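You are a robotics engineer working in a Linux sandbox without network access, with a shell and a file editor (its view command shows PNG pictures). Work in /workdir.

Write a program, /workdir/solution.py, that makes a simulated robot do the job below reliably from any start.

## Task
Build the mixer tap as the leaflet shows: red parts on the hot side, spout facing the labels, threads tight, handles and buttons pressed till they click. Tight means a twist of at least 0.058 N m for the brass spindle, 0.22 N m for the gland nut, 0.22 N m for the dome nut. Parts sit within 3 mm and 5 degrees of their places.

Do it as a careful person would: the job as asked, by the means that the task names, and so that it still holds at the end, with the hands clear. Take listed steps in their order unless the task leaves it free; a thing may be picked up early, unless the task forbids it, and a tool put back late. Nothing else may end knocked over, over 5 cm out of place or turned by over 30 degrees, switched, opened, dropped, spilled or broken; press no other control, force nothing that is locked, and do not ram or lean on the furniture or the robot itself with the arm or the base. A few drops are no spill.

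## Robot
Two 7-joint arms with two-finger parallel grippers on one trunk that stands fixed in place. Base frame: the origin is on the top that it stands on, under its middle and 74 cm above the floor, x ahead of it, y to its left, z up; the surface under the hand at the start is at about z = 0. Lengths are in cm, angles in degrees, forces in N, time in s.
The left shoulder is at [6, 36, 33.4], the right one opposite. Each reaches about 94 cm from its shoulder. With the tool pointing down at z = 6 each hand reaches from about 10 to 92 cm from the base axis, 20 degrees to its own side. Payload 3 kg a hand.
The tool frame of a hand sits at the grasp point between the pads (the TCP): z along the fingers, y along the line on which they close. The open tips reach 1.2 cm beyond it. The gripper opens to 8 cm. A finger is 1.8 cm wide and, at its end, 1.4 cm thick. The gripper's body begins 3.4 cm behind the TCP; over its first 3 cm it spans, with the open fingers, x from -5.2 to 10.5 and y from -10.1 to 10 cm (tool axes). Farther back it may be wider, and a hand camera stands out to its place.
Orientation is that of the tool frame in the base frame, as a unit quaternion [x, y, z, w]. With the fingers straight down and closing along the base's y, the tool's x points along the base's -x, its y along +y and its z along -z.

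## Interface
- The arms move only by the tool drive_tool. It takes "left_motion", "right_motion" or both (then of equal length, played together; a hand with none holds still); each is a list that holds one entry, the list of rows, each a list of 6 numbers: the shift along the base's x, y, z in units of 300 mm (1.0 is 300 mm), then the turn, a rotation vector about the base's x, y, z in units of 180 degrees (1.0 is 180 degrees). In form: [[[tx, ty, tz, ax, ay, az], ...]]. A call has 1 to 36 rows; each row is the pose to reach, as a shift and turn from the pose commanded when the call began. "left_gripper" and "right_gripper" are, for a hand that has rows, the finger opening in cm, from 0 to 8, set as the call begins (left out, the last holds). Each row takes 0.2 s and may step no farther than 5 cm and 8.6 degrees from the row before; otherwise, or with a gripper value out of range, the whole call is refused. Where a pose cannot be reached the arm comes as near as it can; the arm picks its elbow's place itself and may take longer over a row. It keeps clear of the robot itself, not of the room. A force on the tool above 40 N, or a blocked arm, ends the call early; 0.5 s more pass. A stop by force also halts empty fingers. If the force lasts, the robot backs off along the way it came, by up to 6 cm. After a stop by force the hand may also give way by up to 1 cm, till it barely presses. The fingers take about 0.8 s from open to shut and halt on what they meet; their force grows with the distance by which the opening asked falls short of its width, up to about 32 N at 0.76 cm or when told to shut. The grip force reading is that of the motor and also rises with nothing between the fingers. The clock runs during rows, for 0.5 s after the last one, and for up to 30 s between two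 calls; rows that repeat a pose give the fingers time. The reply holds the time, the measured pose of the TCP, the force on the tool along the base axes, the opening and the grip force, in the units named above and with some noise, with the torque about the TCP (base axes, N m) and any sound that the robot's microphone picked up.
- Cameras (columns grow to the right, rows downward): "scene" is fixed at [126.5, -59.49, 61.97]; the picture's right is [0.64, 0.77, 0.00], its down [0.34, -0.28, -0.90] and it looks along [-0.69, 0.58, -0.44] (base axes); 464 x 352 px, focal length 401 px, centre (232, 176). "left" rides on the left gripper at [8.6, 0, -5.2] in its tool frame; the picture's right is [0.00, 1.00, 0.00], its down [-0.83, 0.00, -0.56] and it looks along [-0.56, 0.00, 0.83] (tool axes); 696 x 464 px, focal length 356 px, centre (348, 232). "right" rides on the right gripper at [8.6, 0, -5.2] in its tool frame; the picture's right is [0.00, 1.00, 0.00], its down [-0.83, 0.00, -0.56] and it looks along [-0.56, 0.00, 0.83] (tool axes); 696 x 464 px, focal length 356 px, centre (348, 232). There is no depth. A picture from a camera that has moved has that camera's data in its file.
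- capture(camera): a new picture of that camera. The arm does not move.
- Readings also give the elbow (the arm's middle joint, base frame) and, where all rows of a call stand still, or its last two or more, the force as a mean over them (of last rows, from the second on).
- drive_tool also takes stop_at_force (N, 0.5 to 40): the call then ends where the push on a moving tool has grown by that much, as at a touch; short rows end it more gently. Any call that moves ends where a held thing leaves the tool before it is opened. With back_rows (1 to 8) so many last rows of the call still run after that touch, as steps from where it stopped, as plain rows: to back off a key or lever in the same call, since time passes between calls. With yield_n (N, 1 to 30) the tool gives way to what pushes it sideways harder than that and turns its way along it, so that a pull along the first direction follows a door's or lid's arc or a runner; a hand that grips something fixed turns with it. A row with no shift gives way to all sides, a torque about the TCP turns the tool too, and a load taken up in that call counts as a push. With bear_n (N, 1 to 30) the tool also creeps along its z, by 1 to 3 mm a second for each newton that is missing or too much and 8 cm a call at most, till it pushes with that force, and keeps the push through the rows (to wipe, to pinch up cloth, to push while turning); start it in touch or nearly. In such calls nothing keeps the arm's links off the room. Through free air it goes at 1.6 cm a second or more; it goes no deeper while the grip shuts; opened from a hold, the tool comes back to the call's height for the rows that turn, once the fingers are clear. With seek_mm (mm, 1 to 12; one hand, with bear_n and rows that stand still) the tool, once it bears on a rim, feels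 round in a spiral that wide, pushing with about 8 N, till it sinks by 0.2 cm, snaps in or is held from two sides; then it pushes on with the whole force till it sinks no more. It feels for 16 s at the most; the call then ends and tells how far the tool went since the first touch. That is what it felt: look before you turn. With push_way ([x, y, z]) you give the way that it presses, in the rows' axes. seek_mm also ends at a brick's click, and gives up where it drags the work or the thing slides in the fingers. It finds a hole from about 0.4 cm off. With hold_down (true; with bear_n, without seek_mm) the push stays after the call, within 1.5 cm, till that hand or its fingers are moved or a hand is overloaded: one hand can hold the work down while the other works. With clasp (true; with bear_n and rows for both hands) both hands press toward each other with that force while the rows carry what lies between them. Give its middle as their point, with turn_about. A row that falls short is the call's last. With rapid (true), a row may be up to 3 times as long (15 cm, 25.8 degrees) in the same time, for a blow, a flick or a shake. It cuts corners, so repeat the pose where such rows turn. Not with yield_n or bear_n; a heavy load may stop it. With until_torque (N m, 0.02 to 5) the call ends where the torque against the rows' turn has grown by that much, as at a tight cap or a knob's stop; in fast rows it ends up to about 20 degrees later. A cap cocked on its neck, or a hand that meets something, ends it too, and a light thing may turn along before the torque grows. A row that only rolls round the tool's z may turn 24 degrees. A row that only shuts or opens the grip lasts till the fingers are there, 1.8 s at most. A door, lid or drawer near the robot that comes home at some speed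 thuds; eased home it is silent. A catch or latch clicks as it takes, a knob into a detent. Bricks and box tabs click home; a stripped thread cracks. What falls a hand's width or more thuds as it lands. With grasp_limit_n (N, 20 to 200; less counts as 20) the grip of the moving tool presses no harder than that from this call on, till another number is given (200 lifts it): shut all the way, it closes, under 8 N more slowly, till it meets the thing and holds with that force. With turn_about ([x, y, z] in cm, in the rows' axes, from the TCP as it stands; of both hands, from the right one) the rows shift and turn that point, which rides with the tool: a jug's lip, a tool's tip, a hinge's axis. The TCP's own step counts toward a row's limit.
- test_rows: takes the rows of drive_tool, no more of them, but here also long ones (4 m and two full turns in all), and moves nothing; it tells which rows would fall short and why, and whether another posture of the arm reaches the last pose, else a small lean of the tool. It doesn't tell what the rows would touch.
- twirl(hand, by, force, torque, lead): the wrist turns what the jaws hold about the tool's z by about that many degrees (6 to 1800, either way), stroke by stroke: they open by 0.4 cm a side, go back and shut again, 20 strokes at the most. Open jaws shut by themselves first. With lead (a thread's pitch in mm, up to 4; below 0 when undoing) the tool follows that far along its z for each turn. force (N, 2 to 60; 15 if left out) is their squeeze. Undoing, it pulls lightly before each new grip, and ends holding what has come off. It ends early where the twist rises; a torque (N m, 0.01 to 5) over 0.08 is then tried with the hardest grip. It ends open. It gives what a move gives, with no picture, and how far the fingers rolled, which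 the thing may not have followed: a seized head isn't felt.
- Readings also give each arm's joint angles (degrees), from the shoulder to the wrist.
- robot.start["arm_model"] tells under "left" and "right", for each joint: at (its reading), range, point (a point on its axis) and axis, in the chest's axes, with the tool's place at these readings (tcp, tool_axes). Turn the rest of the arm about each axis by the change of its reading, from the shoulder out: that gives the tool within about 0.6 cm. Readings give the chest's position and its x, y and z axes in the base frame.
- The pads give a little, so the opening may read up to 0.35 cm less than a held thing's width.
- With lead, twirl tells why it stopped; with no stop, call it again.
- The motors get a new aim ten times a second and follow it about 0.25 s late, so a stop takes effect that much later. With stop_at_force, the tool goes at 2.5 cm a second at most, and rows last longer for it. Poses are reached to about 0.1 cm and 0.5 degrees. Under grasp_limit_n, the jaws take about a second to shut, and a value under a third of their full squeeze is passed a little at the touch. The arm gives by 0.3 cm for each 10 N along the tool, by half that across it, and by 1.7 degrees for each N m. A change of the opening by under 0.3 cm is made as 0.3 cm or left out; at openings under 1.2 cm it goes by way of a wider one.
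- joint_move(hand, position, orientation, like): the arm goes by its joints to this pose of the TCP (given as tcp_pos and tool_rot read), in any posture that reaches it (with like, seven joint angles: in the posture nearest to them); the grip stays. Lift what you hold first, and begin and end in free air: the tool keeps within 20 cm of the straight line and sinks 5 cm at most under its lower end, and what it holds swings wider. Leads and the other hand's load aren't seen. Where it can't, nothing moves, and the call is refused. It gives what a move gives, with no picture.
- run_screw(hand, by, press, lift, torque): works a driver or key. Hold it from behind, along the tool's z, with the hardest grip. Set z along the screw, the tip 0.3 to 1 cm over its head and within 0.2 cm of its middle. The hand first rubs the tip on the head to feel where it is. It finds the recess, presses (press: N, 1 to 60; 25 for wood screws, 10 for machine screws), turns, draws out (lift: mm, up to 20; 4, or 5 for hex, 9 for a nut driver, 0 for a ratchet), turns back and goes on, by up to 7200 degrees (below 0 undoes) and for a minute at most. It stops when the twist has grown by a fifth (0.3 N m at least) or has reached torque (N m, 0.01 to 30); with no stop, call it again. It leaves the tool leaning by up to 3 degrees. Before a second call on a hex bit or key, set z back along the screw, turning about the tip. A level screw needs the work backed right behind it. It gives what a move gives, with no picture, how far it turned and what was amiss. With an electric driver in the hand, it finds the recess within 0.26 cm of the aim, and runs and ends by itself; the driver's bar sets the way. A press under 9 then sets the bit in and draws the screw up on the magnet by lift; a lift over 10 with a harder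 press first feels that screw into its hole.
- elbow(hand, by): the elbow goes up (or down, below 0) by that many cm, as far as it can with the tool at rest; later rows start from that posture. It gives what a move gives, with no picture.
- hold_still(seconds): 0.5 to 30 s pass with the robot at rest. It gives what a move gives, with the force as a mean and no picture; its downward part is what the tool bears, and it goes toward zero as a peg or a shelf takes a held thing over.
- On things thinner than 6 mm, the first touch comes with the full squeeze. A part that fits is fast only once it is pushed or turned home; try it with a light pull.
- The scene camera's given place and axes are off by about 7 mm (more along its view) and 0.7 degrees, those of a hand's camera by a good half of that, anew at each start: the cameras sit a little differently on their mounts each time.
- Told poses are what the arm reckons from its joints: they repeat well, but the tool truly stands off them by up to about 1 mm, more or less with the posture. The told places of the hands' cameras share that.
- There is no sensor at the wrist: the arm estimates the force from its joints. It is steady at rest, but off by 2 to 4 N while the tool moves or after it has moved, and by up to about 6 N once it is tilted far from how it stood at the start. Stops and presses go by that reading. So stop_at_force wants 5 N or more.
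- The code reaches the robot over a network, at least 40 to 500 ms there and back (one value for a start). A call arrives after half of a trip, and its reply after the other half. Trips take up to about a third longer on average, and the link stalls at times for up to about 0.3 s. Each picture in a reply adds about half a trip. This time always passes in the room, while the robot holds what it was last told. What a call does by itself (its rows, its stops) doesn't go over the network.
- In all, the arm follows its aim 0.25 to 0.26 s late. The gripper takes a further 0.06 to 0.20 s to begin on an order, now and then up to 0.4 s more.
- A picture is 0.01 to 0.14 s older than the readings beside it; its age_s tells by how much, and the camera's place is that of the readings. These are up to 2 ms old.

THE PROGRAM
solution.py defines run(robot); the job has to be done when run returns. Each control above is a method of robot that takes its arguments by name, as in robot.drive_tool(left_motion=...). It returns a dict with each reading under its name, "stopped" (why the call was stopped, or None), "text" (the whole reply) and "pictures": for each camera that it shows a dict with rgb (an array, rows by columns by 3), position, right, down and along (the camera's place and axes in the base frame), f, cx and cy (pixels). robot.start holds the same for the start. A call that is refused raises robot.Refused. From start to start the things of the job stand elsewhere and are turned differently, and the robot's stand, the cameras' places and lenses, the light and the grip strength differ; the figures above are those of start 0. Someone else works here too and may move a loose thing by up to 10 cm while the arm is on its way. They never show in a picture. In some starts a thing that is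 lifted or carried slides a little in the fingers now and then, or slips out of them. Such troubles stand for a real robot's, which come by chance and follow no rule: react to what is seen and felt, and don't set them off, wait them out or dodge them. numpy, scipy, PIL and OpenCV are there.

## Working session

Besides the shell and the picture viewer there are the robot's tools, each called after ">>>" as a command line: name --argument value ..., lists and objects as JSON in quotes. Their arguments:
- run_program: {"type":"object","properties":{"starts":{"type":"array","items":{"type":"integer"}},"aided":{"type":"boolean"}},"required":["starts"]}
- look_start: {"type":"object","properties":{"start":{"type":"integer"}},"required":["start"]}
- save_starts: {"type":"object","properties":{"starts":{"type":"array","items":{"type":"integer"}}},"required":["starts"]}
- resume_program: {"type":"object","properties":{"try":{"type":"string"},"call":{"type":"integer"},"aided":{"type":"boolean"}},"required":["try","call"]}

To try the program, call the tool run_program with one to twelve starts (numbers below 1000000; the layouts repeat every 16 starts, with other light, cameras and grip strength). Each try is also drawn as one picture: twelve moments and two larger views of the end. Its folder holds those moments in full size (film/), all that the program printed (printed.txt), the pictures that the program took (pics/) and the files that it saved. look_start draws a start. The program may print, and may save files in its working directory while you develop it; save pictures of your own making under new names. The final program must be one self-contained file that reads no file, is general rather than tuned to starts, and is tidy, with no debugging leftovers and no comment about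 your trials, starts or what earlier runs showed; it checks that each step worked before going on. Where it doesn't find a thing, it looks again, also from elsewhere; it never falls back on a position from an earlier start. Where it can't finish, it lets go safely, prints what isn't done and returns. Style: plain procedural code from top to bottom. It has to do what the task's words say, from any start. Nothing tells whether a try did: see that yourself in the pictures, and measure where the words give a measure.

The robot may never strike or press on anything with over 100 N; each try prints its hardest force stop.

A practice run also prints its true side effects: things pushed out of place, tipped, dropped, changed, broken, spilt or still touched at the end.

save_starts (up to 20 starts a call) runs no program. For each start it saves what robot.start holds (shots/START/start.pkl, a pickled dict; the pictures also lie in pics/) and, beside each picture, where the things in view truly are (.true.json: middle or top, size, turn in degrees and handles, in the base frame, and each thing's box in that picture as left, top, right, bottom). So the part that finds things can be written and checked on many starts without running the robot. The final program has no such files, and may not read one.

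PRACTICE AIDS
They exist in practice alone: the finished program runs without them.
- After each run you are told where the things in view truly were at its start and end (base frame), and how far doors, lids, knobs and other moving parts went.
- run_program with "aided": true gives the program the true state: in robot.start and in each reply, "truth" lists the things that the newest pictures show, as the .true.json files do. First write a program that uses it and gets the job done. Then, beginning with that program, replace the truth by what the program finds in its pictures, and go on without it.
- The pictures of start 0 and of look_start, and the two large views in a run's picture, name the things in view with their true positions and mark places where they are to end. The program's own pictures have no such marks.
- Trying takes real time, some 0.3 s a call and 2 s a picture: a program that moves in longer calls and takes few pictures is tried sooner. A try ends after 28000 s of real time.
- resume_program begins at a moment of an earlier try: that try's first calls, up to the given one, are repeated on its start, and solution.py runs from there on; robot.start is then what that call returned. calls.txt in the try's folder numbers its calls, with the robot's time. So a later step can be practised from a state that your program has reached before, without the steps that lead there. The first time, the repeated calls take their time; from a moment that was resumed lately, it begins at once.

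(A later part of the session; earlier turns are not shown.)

View /workdir/v/sc0.png

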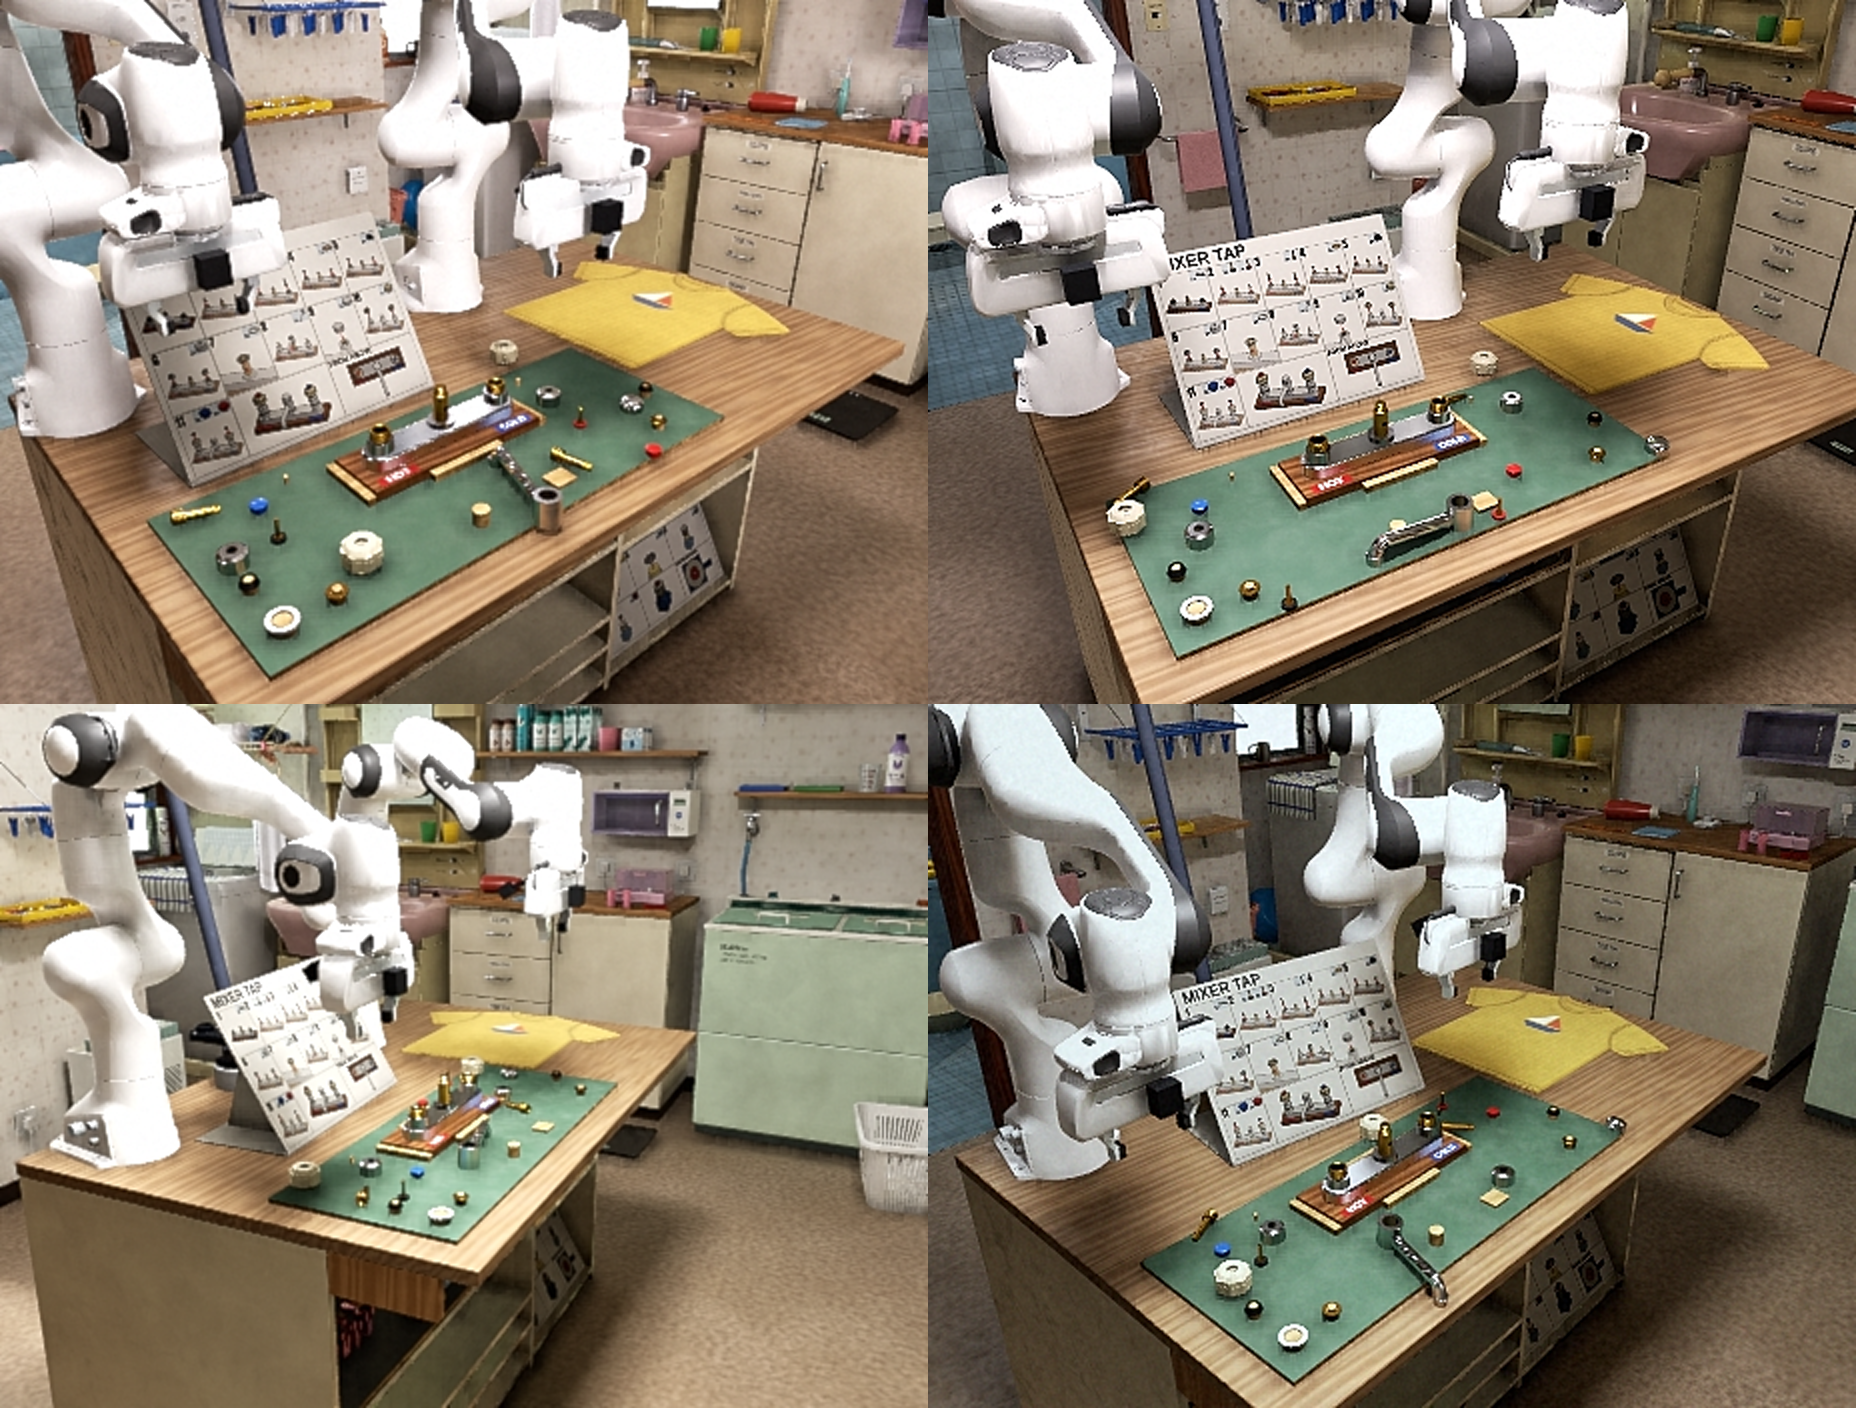

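View /workdir/v/sc4.png

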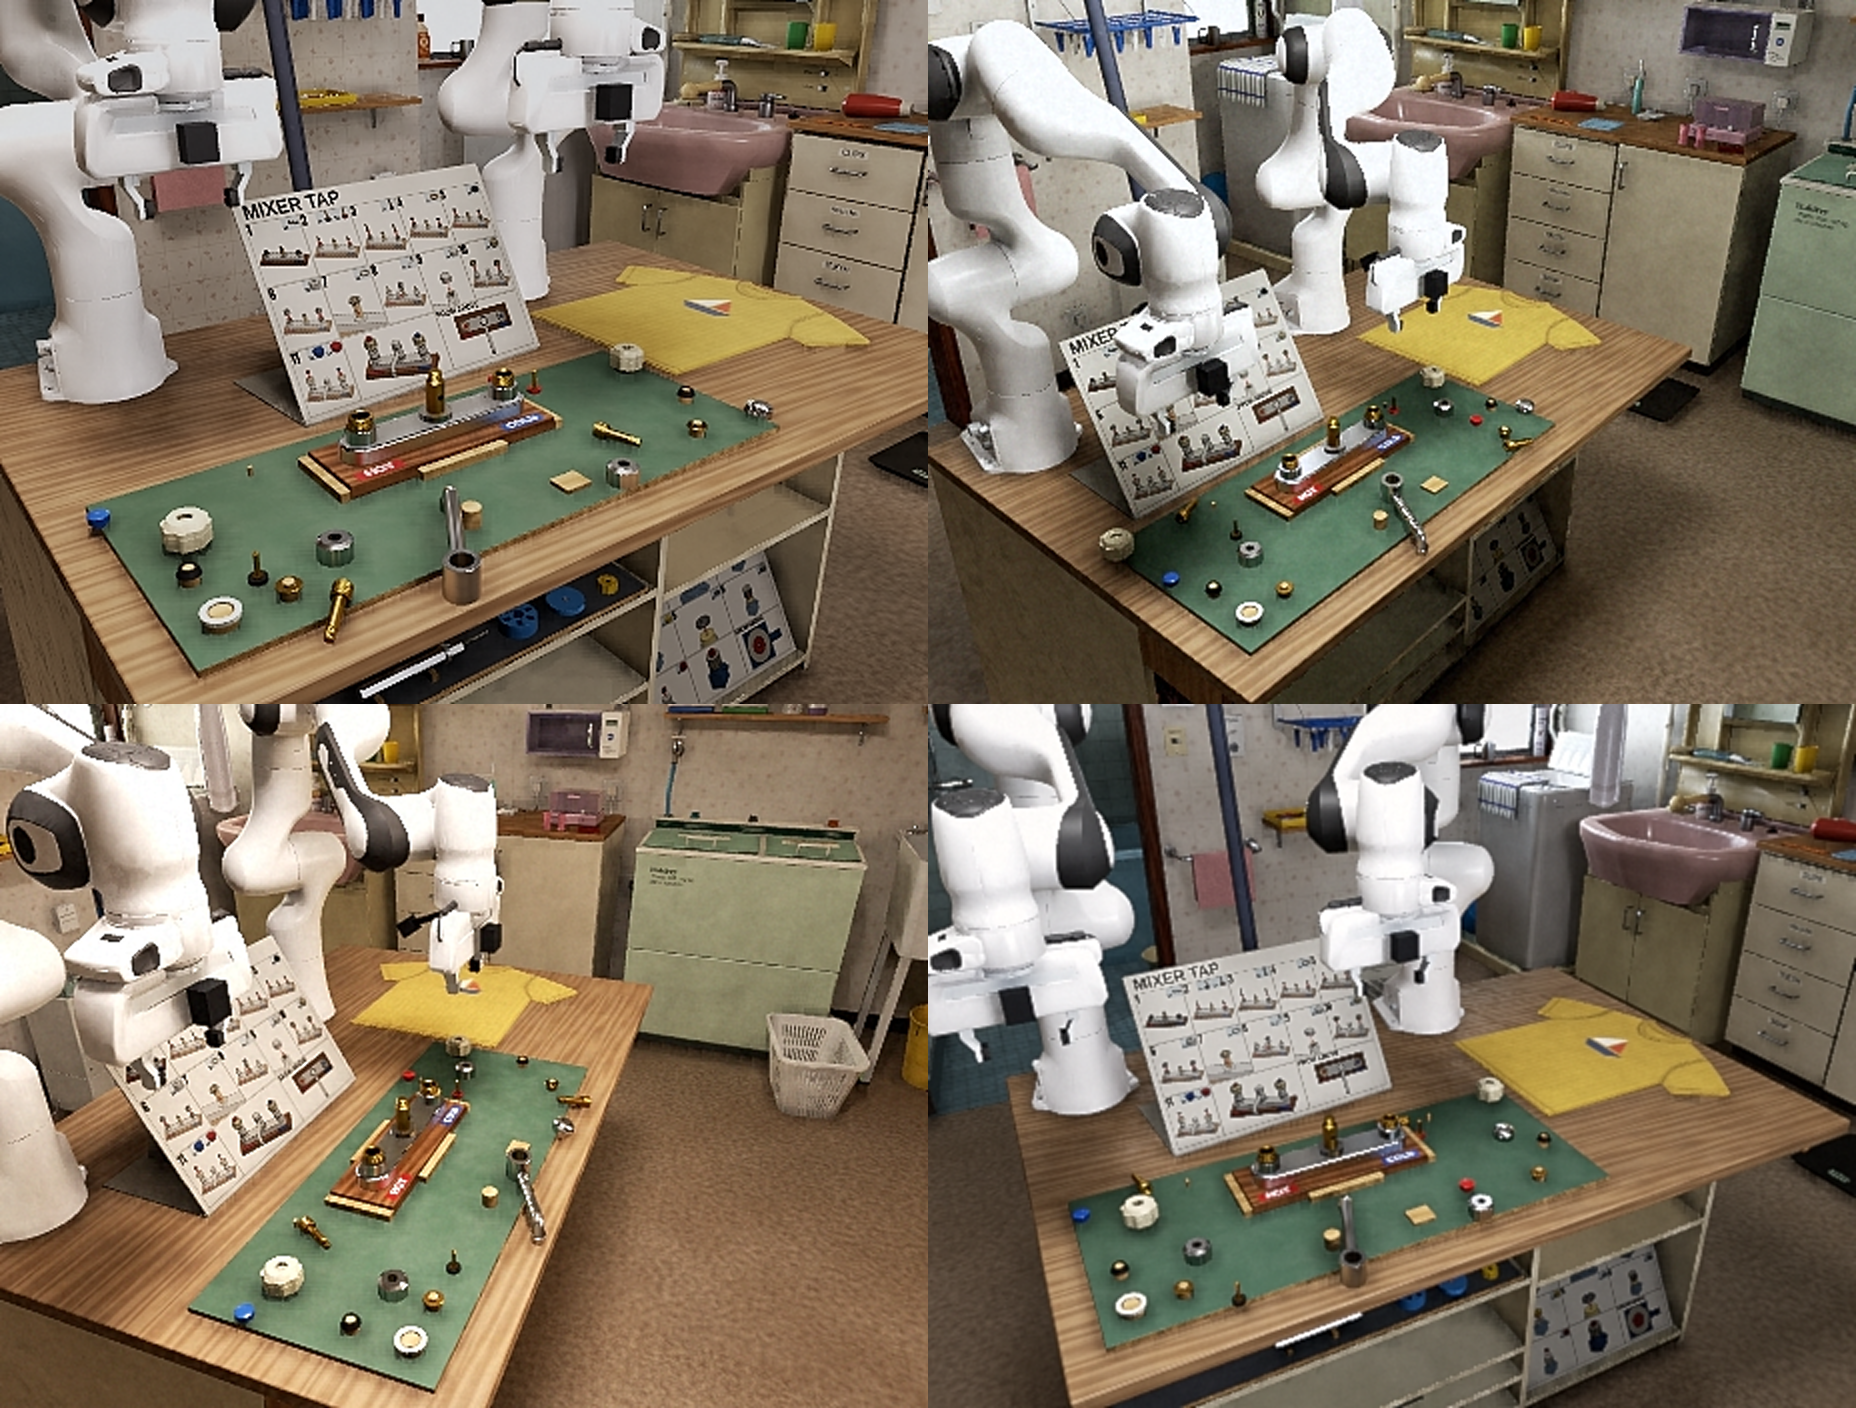

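```bash
cd /workdir; python3 -c "
import json,pickle
for s in range(16):
    T={}
    d=pickle.load(open(f'shots/{s}/start.pkl','rb'))
    print('---',s,d['left_tcp_pos'],d['right_tcp_pos'],d['chest position'],d['arm_model']['left']['point'][0], d['pictures']['left']['f'],d['pictures']['right']['f'])
    t=json.load(open(f'shots/{s}/pics/000_scene.true.json'))['things']
    print('; '.join(f\"{x['name'].replace('jumper ','').replace('index ','').replace('brass ','').replace('fluted ','').replace('swivel ','').replace('cone ','')} {x['centre'][0]},{x['centre'][1]},{x['centre'][2]}\"+(f\" y{x['yaw']} t{x['tilt']}\" if x['tilt'] else '') for x in t))
"
```

```text
--- 0 [61.94, 12.74, 28.91] [42.95, -28.76, 26.85] [0.0, -0.01, 33.42] [6.0, 36.0, 0.0] 355.9 355.9
red valve 59.3,18.1,2.5; washer 67.0,-28.5,2.2; packing 59.5,-35.0,2.3; black valve 53.9,-28.5,2.5; washer 67.0,26.5,2.2; packing 59.5,33.0,2.3; spout seal 67.0,-35.0,2.2; spout 65.7,0.1,2.9 y-105.0 t3; spindle 43.5,-34.1,1.7 y168.0 t96; gland nut 54.5,-34.5,2.0; handle 64.0,-23.3,2.6; red button 71.4,19.7,1.7; spindle 65.6,9.6,1.7 y110.0 t96; gland nut 51.3,19.6,2.0; handle 34.9,25.2,1.7; blue button 47.4,-27.7,1.7
--- 1 [66.09, 17.55, 36.46] [51.86, -39.18, 33.37] [0.02, -0.01, 33.41] [6.0, 36.0, 0.0] 355.9 355.9
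red valve 70.3,5.9,2.5; washer 67.0,-28.5,2.2; packing 59.5,-35.0,2.3; black valve 70.9,-25.2,2.5; washer 67.0,26.5,2.2; packing 59.5,33.0,2.3; spout seal 67.0,-35.0,2.2; spout 69.1,-5.9,2.9 y3.0 t3; spindle 40.9,-35.7,1.7 y24.0 t96; gland nut 54.5,-30.4,2.0; handle 47.2,-37.7,2.6; red button 63.9,13.4,1.7; spindle 42.6,17.2,1.7 y-174.0 t96; gland nut 48.8,24.7,2.0; handle 35.3,29.0,1.7; blue button 48.7,-28.4,1.7
--- 2 [64.06, 11.82, 35.05] [54.62, -37.0, 28.5] [0.01, 0.0, 33.41] [6.0, 36.0, 0.0] 355.9 355.9
washer 67.0,-33.5,2.2; packing 59.5,-40.0,2.3; black valve 58.4,-35.6,2.5; washer 67.0,21.5,2.2; packing 59.5,28.0,2.3; spout seal 67.0,-40.0,2.2; spout 60.7,-13.9,2.9 y-167.0 t3; spindle 53.1,-38.1,1.7 y-156.0 t96; gland nut 49.0,-29.3,2.0; handle 42.3,-38.0,2.6; spindle 59.1,7.6,1.7 y-113.0 t96; gland nut 53.8,12.9,2.0; handle 42.0,24.2,2.6; blue button 56.6,-27.7,1.7; dome nut 50.0,25.6,1.9; mixer body 50.5,-6.0,5.9
--- 3 [55.42, 7.66, 31.67] [49.78, -45.13, 26.24] [-0.0, 0.02, 33.4] [6.0, 36.0, 0.0] 355.9 355.9
washer 67.0,-33.5,2.2; packing 59.5,-40.0,2.3; black valve 52.2,-32.8,2.5; washer 67.0,21.5,2.2; packing 59.5,28.0,2.3; spout seal 67.0,-40.0,2.2; spout 68.4,-19.4,2.5 y73.0 t7; spindle 40.4,-33.7,1.7 y26.0 t96; gland nut 49.0,-28.0,2.0; handle 53.6,-38.6,2.6; red button 51.5,21.0,1.7; spindle 49.8,13.0,1.7 y140.0 t96; gland nut 64.9,5.7,2.0; handle 40.4,1.9,2.6; blue button 46.9,-35.3,1.7; dome nut 69.5,32.7,1.7 y133.0 t27
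--- 4 [56.57, 5.56, 34.63] [41.32, -34.49, 32.29] [-0.01, 0.01, 33.4] [6.0, 36.0, 0.0] 355.9 355.9
red valve 45.2,8.8,2.5; washer 67.0,-38.5,2.2; packing 59.5,-45.0,2.3; black valve 63.1,-39.8,2.5; washer 67.0,16.5,2.2; packing 59.5,23.0,2.3; spout seal 67.0,-45.0,2.2; spout 69.4,-21.6,2.4 y-120.0 t1; spindle 72.0,-36.4,1.3 y91.0 t109; gland nut 63.8,-32.0,2.0; handle 53.6,-42.9,2.6; spindle 62.6,7.4,1.7 y115.0 t96; gland nut 69.8,1.0,2.0; handle 47.1,24.4,2.6; blue button 44.5,-48.9,1.7; dome nut 67.6,27.9,1.6 y-89.0 t23
--- 5 [59.45, 3.98, 29.06] [56.95, -38.02, 29.14] [0.0, -0.02, 33.42] [6.0, 36.0, 0.0] 355.9 355.9
washer 67.0,-33.5,2.2; packing 59.5,-40.0,2.3; black valve 52.2,-29.5,2.5; washer 67.0,21.5,2.2; packing 59.5,28.0,2.3; spout seal 67.0,-40.0,2.2; spout 69.3,-9.5,2.5 y60.0 t7; spindle 42.0,-30.5,1.7 y-154.0 t96; gland nut 57.8,-31.6,2.0; handle 42.0,-43.6,2.6; red button 60.7,21.5,1.7; spindle 70.9,20.3,1.7 y161.0 t96; gland nut 53.5,21.1,2.0; handle 45.2,28.1,2.6; blue button 53.3,-42.6,1.7; dome nut 64.7,31.9,1.9
--- 6 [55.46, 7.58, 26.54] [43.64, -40.44, 33.88] [-0.01, -0.0, 33.4] [6.0, 36.0, 0.0] 355.9 355.9
red valve 52.0,13.1,2.5; washer 67.0,-33.5,2.2; packing 59.5,-40.0,2.3; black valve 67.0,-27.0,2.5; washer 67.0,21.5,2.2; packing 59.5,28.0,2.3; spout seal 67.0,-40.0,2.2; spout 72.0,-11.0,2.5 y29.0 t7; spindle 47.8,-28.1,1.7 y64.0 t96; gland nut 61.5,-33.0,2.0; handle 48.6,-37.1,2.6; spindle 71.8,18.0,1.4 y110.0 t79; gland nut 50.6,20.8,2.0; handle 46.3,28.2,2.6; blue button 47.2,-43.0,1.7; dome nut 72.3,9.3,1.6 y125.0 t24
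--- 7 [54.24, 2.73, 32.58] [51.08, -44.8, 32.37] [0.0, 0.01, 33.4] [6.0, 36.0, 0.0] 355.9 355.9
red valve 48.1,11.0,2.5; washer 67.0,-33.5,2.2; packing 59.5,-40.0,2.3; black valve 71.4,-27.7,2.5; washer 67.0,21.5,2.2; packing 59.5,28.0,2.3; spout seal 67.0,-40.0,2.2; spout 67.3,-10.5,2.4 y-110.0 t1; spindle 40.8,-33.4,1.7 y-81.0 t97; gland nut 60.7,-30.0,2.0; handle 49.5,-35.2,2.6; red button 64.5,10.1,1.7; spindle 42.7,8.7,1.7 y-37.0 t96; gland nut 70.2,9.0,2.0; handle 42.6,28.3,2.6; blue button 45.2,-42.7,1.7
--- 8 [56.76, 12.92, 32.46] [45.17, -40.89, 28.9] [0.01, -0.01, 33.41] [6.0, 36.0, 0.0] 355.9 355.9
red valve 50.0,13.3,2.5; washer 67.0,-33.5,2.2; packing 59.5,-40.0,2.3; black valve 70.3,-27.9,2.5; washer 67.0,21.5,2.2; packing 59.5,28.0,2.3; spout seal 67.0,-40.0,2.2; spout 67.0,-6.5,3.1; spindle 40.4,-28.1,1.6 y-95.0 t98; gland nut 51.7,-31.7,2.0; handle 42.1,-41.5,2.6; red button 57.1,12.7,1.7; spindle 61.0,14.1,1.7 y-6.0 t96; gland nut 67.0,12.8,2.0; blue button 53.7,-37.1,1.7; dome nut 68.6,30.2,1.9
--- 9 [55.39, 8.08, 33.01] [39.29, -35.89, 34.08] [-0.0, 0.01, 33.39] [6.0, 36.0, 0.0] 355.9 355.9
red valve 52.9,12.2,2.5; washer 67.0,-33.5,2.2; packing 59.5,-40.0,2.3; black valve 60.3,-34.4,2.5; washer 67.0,21.5,2.2; packing 59.5,28.0,2.3; spout seal 67.0,-40.0,2.2; spout 69.0,-12.2,2.4 y-132.0 t1; spindle 47.7,-42.4,1.7 y-145.0 t96; gland nut 40.6,-33.6,2.0; handle 48.1,-30.0,2.6; red button 58.4,8.4,1.7; spindle 45.2,20.9,1.7 y41.0 t96; gland nut 69.3,4.4,2.0; handle 41.1,30.7,2.6; blue button 55.9,-35.3,1.7
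--- 10 [55.66, 6.3, 30.68] [43.59, -40.25, 33.51] [0.01, -0.01, 33.4] [6.0, 36.0, 0.0] 355.9 355.9
red valve 70.0,12.7,2.5; washer 67.0,-33.5,2.2; packing 59.5,-40.0,2.3; black valve 71.1,-37.4,2.5; washer 67.0,21.5,2.2; packing 59.5,28.0,2.3; spout seal 67.0,-40.0,2.2; spout 71.0,-12.3,2.5 y37.0 t7; spindle 55.5,-34.1,1.7 y-144.0 t96; gland nut 53.5,-28.0,2.0; handle 69.9,-27.4,2.6; red button 63.2,16.9,1.7; spindle 53.6,15.1,1.7 y-132.0 t96; gland nut 62.2,11.6,2.0; handle 36.4,27.1,1.7; blue button 47.3,-43.8,1.7
--- 11 [63.36, 1.21, 36.55] [47.22, -47.82, 27.95] [0.0, -0.0, 33.41] [6.0, 36.0, 0.0] 355.9 355.9
red valve 60.0,10.8,2.5; washer 67.0,-28.5,2.2; packing 59.5,-35.0,2.3; black valve 42.9,-36.1,2.5; washer 67.0,26.5,2.2; packing 59.5,33.0,2.3; spout seal 67.0,-35.0,2.2; spout 65.8,-12.0,2.5 y93.0 t7; spindle 48.8,-25.7,1.7 y-117.0 t96; gland nut 50.4,-33.9,2.0; handle 41.3,-23.7,2.6; red button 63.9,15.7,1.7; spindle 41.9,5.0,1.7 y110.0 t96; gland nut 54.0,21.7,2.0; handle 49.2,35.7,2.6; blue button 56.8,-29.7,1.7
--- 12 [54.69, 59.58, 26.09] [47.5, -47.57, 30.56] [-0.01, 0.01, 33.4] [6.0, 36.0, 0.0] 355.9 355.9Traceback (most recent call last):
  File "<string>", line 8, in <module>
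    print('; '.join(f"{x['name'].replace('jumper ','').replace('index ','').replace('brass ','').replace('fluted ','').replace('swivel ','').replace('cone ','')} {x['centre'][0]},{x['centre'][1]},{x['centre'][2]}"+(f" y{x['yaw']} t{x['tilt']}" if x['tilt'] else '') for x in t))
          ~~~~~~~~~^^^^^^^^^^^^^^^^^^^^^^^^^^^^^^^^^^^^^^^^^^^^^^^^^^^^^^^^^^^^^^^^^^^^^^^^^^^^^^^^^^^^^^^^^^^^^^^^^^^^^^^^^^^^^^^^^^^^^^^^^^^^^^^^^^^^^^^^^^^^^^^^^^^^^^^^^^^^^^^^^^^^^^^^^^^^^^^^^^^^^^^^^^^^^^^^^^^^^^^^^^^^^^^^^^^^^^^^^^^^^^^^^^^^^^^^^^^^^^^^^^^^^^^^^^^^^^^^^^
  File "<string>", line 8, in <genexpr>
    print('; '.join(f"{x['name'].replace('jumper ','').replace('index ','').replace('brass ','').replace('fluted ','').replace('swivel ','').replace('cone ','')} {x['centre'][0]},{x['centre'][1]},{x['centre'][2]}"+(f" y{x['yaw']} t{x['tilt']}" if x['tilt'] else '') for x in t))
                                                                                                                                                                                                                                                       ~^^^^^^^^
KeyError: 'tilt'
```

```bash
cd /workdir; python3 -c "
import json,pickle
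for s in range(12,16):
    d=pickle.load(open(f'shots/{s}/start.pkl','rb'))
    print('---',s,d['left_tcp_pos'],d['right_tcp_pos'])
    t=json.load(open(f'shots/{s}/pics/000_scene.true.json'))['things']
    print('; '.join(f\"{x['name']} {x.get('centre')}\"+(f\" y{x['yaw']} t{x['tilt']}\" if x.get('tilt') else '') for x in t))
names={}
for s in range(16):
    t=json.load(open(f'shots/{s}/pics/000_scene.true.json'))['things']
    for x in t:
        names.setdefault(x['name'],[]).append((s,x))
for n,v in names.items(): print(n,len(v),v[0])
for s,x in names['mixer body']: print(s,x)
for s,x in names['dome nut']: print(s,x)
for s,x in names['swivel spout']: print(s,x)
"
```

```text
--- 12 [54.69, 59.58, 26.09] [47.5, -47.57, 30.56]
red jumper valve [66.1, 9.1, 2.5]; brass washer [67.0, -33.5, 2.2]; cone packing [59.5, -40.0, 2.3]; black jumper valve [63.2, -31.9, 2.5]; cone packing [59.5, 28.0, 2.3]; spout seal [67.0, -40.0, 2.2]; swivel spout [66.6, -6.0, 2.9] y-130.0 t3; brass spindle [62.9, -43.1, 1.7] y-90.0 t96; gland nut [65.6, -26.1, 2.0]; fluted handle [48.3, -26.7, 2.6]; brass spindle [40.9, 13.0, 1.7] y-54.0 t96; gland nut [66.0, 15.9, 2.0]; fluted handle [38.8, 31.8, 2.2] y-87.0 t30; blue index button [48.2, -42.6, 1.7]; dome nut [72.4, 28.0, 1.6] y1.0 t22; yellow t-shirt [35.0, 58.1, 0.2]
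--- 13 [54.52, -3.21, 28.71] [40.05, -48.99, 36.89]
red jumper valve [67.0, 6.8, 2.5]; brass washer [67.0, -38.5, 2.2]; cone packing [59.5, -45.0, 2.3]; black jumper valve [54.1, -43.5, 2.5]; brass washer [67.0, 16.5, 2.2]; cone packing [59.5, 23.0, 2.3]; spout seal [67.0, -45.0, 2.2]; swivel spout [69.1, -12.4, 2.7] y-46.0 t20; brass spindle [42.4, -33.4, 1.7] y156.0 t96; gland nut [53.0, -34.6, 2.0]; fluted handle [41.7, -44.6, 2.6]; red index button [71.1, 13.5, 1.7]; brass spindle [43.2, 4.6, 1.7] y165.0 t96; gland nut [41.8, -9.1, 2.0]; fluted handle [34.8, 15.9, 1.7]; blue index button [52.9, -52.6, 0.8] y92.0 t180
--- 14 [64.75, 4.33, 30.24] [42.84, -40.01, 35.86]
red jumper valve [48.4, 13.9, 2.5]; brass washer [67.0, -33.5, 2.2]; cone packing [59.5, -40.0, 2.3]; black jumper valve [63.4, -35.3, 2.5]; brass washer [67.0, 21.5, 2.2]; cone packing [59.5, 28.0, 2.3]; spout seal [67.0, -40.0, 2.2]; swivel spout [66.3, -4.9, 2.9] y-79.0 t3; brass spindle [44.1, -42.1, 1.7] y-12.0 t96; gland nut [40.7, -28.8, 2.0]; fluted handle [54.2, -27.2, 2.6]; red index button [69.8, 13.9, 1.7]; brass spindle [41.6, 6.1, 1.7] y-156.0 t96; gland nut [46.0, 21.9, 2.0]; fluted handle [34.9, 21.6, 1.7]; blue index button [56.8, -34.4, 1.7]
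--- 15 [65.78, 1.98, 32.11] [46.7, -43.37, 32.17]
brass washer [67.0, -33.5, 2.2]; cone packing [59.5, -40.0, 2.3]; black jumper valve [54.8, -27.8, 2.5]; brass washer [67.0, 21.5, 2.2]; cone packing [59.5, 28.0, 2.3]; spout seal [67.0, -40.0, 2.2]; swivel spout [69.8, -7.0, 3.1]; brass spindle [53.5, -34.3, 1.7] y-143.0 t96; gland nut [44.4, -31.5, 2.0]; fluted handle [43.3, -38.5, 2.6]; brass spindle [45.9, 17.9, 1.7] y-77.0 t96; gland nut [62.8, 6.7, 2.0]; fluted handle [45.2, 28.9, 2.6]; blue index button [54.3, -40.3, 1.7]; dome nut [54.5, 30.3, 1.9]; mixer body [50.5, -6.0, 5.9]
red jumper valve 12 (0, {'name': 'red jumper valve', 'centre': [59.3, 18.1, 2.5], 'size': [1.9, 1.9, 3.2], 'yaw': -21.0, 'tilt': 0, 'foot_top_z': [0.9, 4.1], 'box': [287, 203, 293, 215]})
brass washer 31 (0, {'name': 'brass washer', 'centre': [67.0, -28.5, 2.2], 'size': [2.5, 2.4, 0.2], 'yaw': 90.0, 'tilt': 0, 'foot_top_z': [2.1, 2.3], 'box': [163, 291, 174, 300]})
cone packing 32 (0, {'name': 'cone packing', 'centre': [59.5, -35.0, 2.3], 'size': [2.4, 2.3, 0.8], 'yaw': 90.0, 'tilt': 0, 'foot_top_z': [1.9, 2.7], 'box': [119, 286, 130, 296]})
black jumper valve 16 (0, {'name': 'black jumper valve', 'centre': [53.9, -28.5, 2.5], 'size': [1.9, 1.9, 3.2], 'yaw': 155.0, 'tilt': 0, 'foot_top_z': [0.9, 4.1], 'box': [135, 259, 143, 273]})
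spout seal 16 (0, {'name': 'spout seal', 'centre': [67.0, -35.0, 2.2], 'size': [3.6, 3.5, 0.5], 'yaw': 90.0, 'tilt': 0, 'foot_top_z': [1.9, 2.4], 'box': [132, 303, 150, 318]})
swivel spout 16 (0, {'name': 'swivel spout', 'centre': [65.7, 0.1, 2.9], 'size': [3.6, 16.4, 4.4], 'yaw': -105.0, 'tilt': 3, 'foot_top_z': [0.3, 5.5], 'box': [244, 223, 281, 265]})
brass spindle 32 (0, {'name': 'brass spindle', 'centre': [43.5, -34.1, 1.7], 'size': [1.9, 1.8, 5.8], 'yaw': 168.0, 'tilt': 96, 'foot_top_z': [0.5, 2.9], 'box': [85, 252, 110, 263]})
gland nut 32 (0, {'name': 'gland nut', 'centre': [54.5, -34.5, 2.0], 'size': [3.8, 3.7, 2.2], 'yaw': -150.0, 'tilt': 0, 'foot_top_z': [0.9, 3.1], 'box': [108, 271, 125, 288]})
fluted handle 31 (0, {'name': 'fluted handle', 'centre': [64.0, -23.3, 2.6], 'size': [4.9, 4.8, 3.4], 'yaw': 96.0, 'tilt': 0, 'foot_top_z': [0.9, 4.3], 'box': [170, 266, 192, 287]})
red index button 11 (0, {'name': 'red index button', 'centre': [71.4, 19.7, 1.7], 'size': [2.2, 2.2, 1.5], 'yaw': 177.0, 'tilt': 0, 'foot_top_z': [0.9, 2.4], 'box': [323, 222, 331, 229]})
blue index button 16 (0, {'name': 'blue index button', 'centre': [47.4, -27.7, 1.7], 'size': [2.2, 2.2, 1.5], 'yaw': 146.0, 'tilt': 0, 'foot_top_z': [0.9, 2.4], 'box': [125, 249, 134, 258]})
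dome nut 8 (2, {'name': 'dome nut', 'centre': [50.0, 25.6, 1.9], 'size': [3.6, 3.5, 2.0], 'yaw': 62.0, 'tilt': 0, 'foot_top_z': [0.9, 2.9], 'box': [251, 182, 259, 188]})
mixer body 2 (2, {'name': 'mixer body', 'centre': [50.5, -6.0, 5.9], 'size': [29.0, 10.0, 9.9], 'yaw': 90.0, 'tilt': 0, 'foot_top_z': [0.9, 10.8], 'box': [190, 184, 251, 228]})
yellow t-shirt 1 (12, {'name': 'yellow t-shirt', 'centre': [35.0, 58.1, 0.2], 'corners': [[9.7, 69.6, 0.3], [18.3, 35.0, 0.2], [51.6, 35.0, 0.2], [60.2, 69.6, 0.3]], 'top_z': 0.7, 'own_corners': [[18.3, 35.0, 0.2], [51.6, 35.0, 0.2], [60.2, 69.6, 0.3], [9.7, 69.6, 0.3]], 'lies_open': 1.0, 'neck': [35.0, 78.4, 0.2], 'box': [179, 139, 302, 184]})
2 {'name': 'mixer body', 'centre': [50.5, -6.0, 5.9], 'size': [29.0, 10.0, 9.9], 'yaw': 90.0, 'tilt': 0, 'foot_top_z': [0.9, 10.8], 'box': [190, 184, 251, 228]}
15 {'name': 'mixer body', 'centre': [50.5, -6.0, 5.9], 'size': [29.0, 10.0, 9.9], 'yaw': 90.0, 'tilt': 0, 'foot_top_z': [0.9, 10.8], 'box': [139, 224, 221, 268]}
2 {'name': 'dome nut', 'centre': [50.0, 25.6, 1.9], 'size': [3.6, 3.5, 2.0], 'yaw': 62.0, 'tilt': 0, 'foot_top_z': [0.9, 2.9], 'box': [251, 182, 259, 188]}
3 {'name': 'dome nut', 'centre': [69.5, 32.7, 1.7], 'size': [3.6, 3.5, 2.0], 'yaw': 133.0, 'tilt': 27, 'foot_top_z': [-0.3, 3.7], 'box': [338, 206, 349, 214]}
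4 {'name': 'dome nut', 'centre': [67.6, 27.9, 1.6], 'size': [3.6, 3.5, 2.0], 'yaw': -89.0, 'tilt': 23, 'foot_top_z': [0.0, 3.3], 'box': [372, 199, 387, 210]}
5 {'name': 'dome nut', 'centre': [64.7, 31.9, 1.9], 'size': [3.6, 3.5, 2.0], 'yaw': 66.0, 'tilt': 0, 'foot_top_z': [0.9, 2.9], 'box': [294, 199, 303, 208]}
6 {'name': 'dome nut', 'centre': [72.3, 9.3, 1.6], 'size': [3.6, 3.5, 2.0], 'yaw': 125.0, 'tilt': 24, 'foot_top_z': [-0.3, 3.6], 'box': [276, 206, 287, 217]}
8 {'name': 'dome nut', 'centre': [68.6, 30.2, 1.9], 'size': [3.6, 3.5, 2.0], 'yaw': 143.0, 'tilt': 0, 'foot_top_z': [0.9, 2.9]}
12 {'name': 'dome nut', 'centre': [72.4, 28.0, 1.6], 'size': [3.6, 3.5, 2.0], 'yaw': 1.0, 'tilt': 22, 'foot_top_z': [0.0, 3.2], 'box': [298, 194, 308, 203]}
15 {'name': 'dome nut', 'centre': [54.5, 30.3, 1.9], 'size': [3.6, 3.5, 2.0], 'yaw': -112.0, 'tilt': 0, 'foot_top_z': [0.9, 2.9], 'box': [264, 222, 273, 230]}
0 {'name': 'swivel spout', 'centre': [65.7, 0.1, 2.9], 'size': [3.6, 16.4, 4.4], 'yaw': -105.0, 'tilt': 3, 'foot_top_z': [0.3, 5.5], 'box': [244, 223, 281, 265]}
1 {'name': 'swivel spout', 'centre': [69.1, -5.9, 2.9], 'size': [3.6, 16.4, 4.4], 'yaw': 3.0, 'tilt': 3, 'foot_top_z': [0.3, 5.5], 'box': [219, 247, 273, 284]}
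2 {'name': 'swivel spout', 'centre': [60.7, -13.9, 2.9], 'size': [3.6, 16.4, 4.4], 'yaw': -167.0, 'tilt': 3, 'foot_top_z': [0.3, 5.5], 'box': [229, 208, 246, 233]}
3 {'name': 'swivel spout', 'centre': [68.4, -19.4, 2.5], 'size': [3.6, 16.4, 4.4], 'yaw': 73.0, 'tilt': 7, 'foot_top_z': [-0.6, 5.7], 'box': [224, 254, 261, 302]}
4 {'name': 'swivel spout', 'centre': [69.4, -21.6, 2.4], 'size': [3.6, 16.4, 4.4], 'yaw': -120.0, 'tilt': 1, 'foot_top_z': [0.0, 4.8], 'box': [220, 243, 241, 303]}
5 {'name': 'swivel spout', 'centre': [69.3, -9.5, 2.5], 'size': [3.6, 16.4, 4.4], 'yaw': 60.0, 'tilt': 7, 'foot_top_z': [-0.6, 5.7], 'box': [226, 236, 250, 278]}
6 {'name': 'swivel spout', 'centre': [72.0, -11.0, 2.5], 'size': [3.6, 16.4, 4.4], 'yaw': 29.0, 'tilt': 7, 'foot_top_z': [-0.6, 5.7], 'box': [253, 222, 273, 271]}
7 {'name': 'swivel spout', 'centre': [67.3, -10.5, 2.4], 'size': [3.6, 16.4, 4.4], 'yaw': -110.0, 'tilt': 1, 'foot_top_z': [0.0, 4.8], 'box': [205, 246, 220, 292]}
8 {'name': 'swivel spout', 'centre': [67.0, -6.5, 3.1], 'size': [3.6, 16.4, 4.4], 'yaw': -180.0, 'tilt': 0, 'foot_top_z': [0.9, 5.3], 'box': [234, 244, 254, 267]}
9 {'name': 'swivel spout', 'centre': [69.0, -12.2, 2.4], 'size': [3.6, 16.4, 4.4], 'yaw': -132.0, 'tilt': 1, 'foot_top_z': [0.0, 4.8], 'box': [266, 242, 301, 276]}
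10 {'name': 'swivel spout', 'centre': [71.0, -12.3, 2.5], 'size': [3.6, 16.4, 4.4], 'yaw': 37.0, 'tilt': 7, 'foot_top_z': [-0.6, 5.7], 'box': [251, 209, 281, 264]}
11 {'name': 'swivel spout', 'centre': [65.8, -12.0, 2.5], 'size': [3.6, 16.4, 4.4], 'yaw': 93.0, 'tilt': 7, 'foot_top_z': [-0.6, 5.7], 'box': [231, 238, 277, 270]}
12 {'name': 'swivel spout', 'centre': [66.6, -6.0, 2.9], 'size': [3.6, 16.4, 4.4], 'yaw': -130.0, 'tilt': 3, 'foot_top_z': [0.3, 5.5], 'box': [240, 225, 272, 258]}
13 {'name': 'swivel spout', 'centre': [69.1, -12.4, 2.7], 'size': [3.6, 16.4, 4.4], 'yaw': -46.0, 'tilt': 20, 'foot_top_z': [0.0, 5.4], 'box': [235, 251, 291, 269]}
14 {'name': 'swivel spout', 'centre': [66.3, -4.9, 2.9], 'size': [3.6, 16.4, 4.4], 'yaw': -79.0, 'tilt': 3, 'foot_top_z': [0.3, 5.5], 'box': [245, 232, 301, 270]}
15 {'name': 'swivel spout', 'centre': [69.8, -7.0, 3.1], 'size': [3.6, 16.4, 4.4], 'yaw': -160.0, 'tilt': 0, 'foot_top_z': [0.9, 5.3], 'box': [179, 265, 216, 298]}
```

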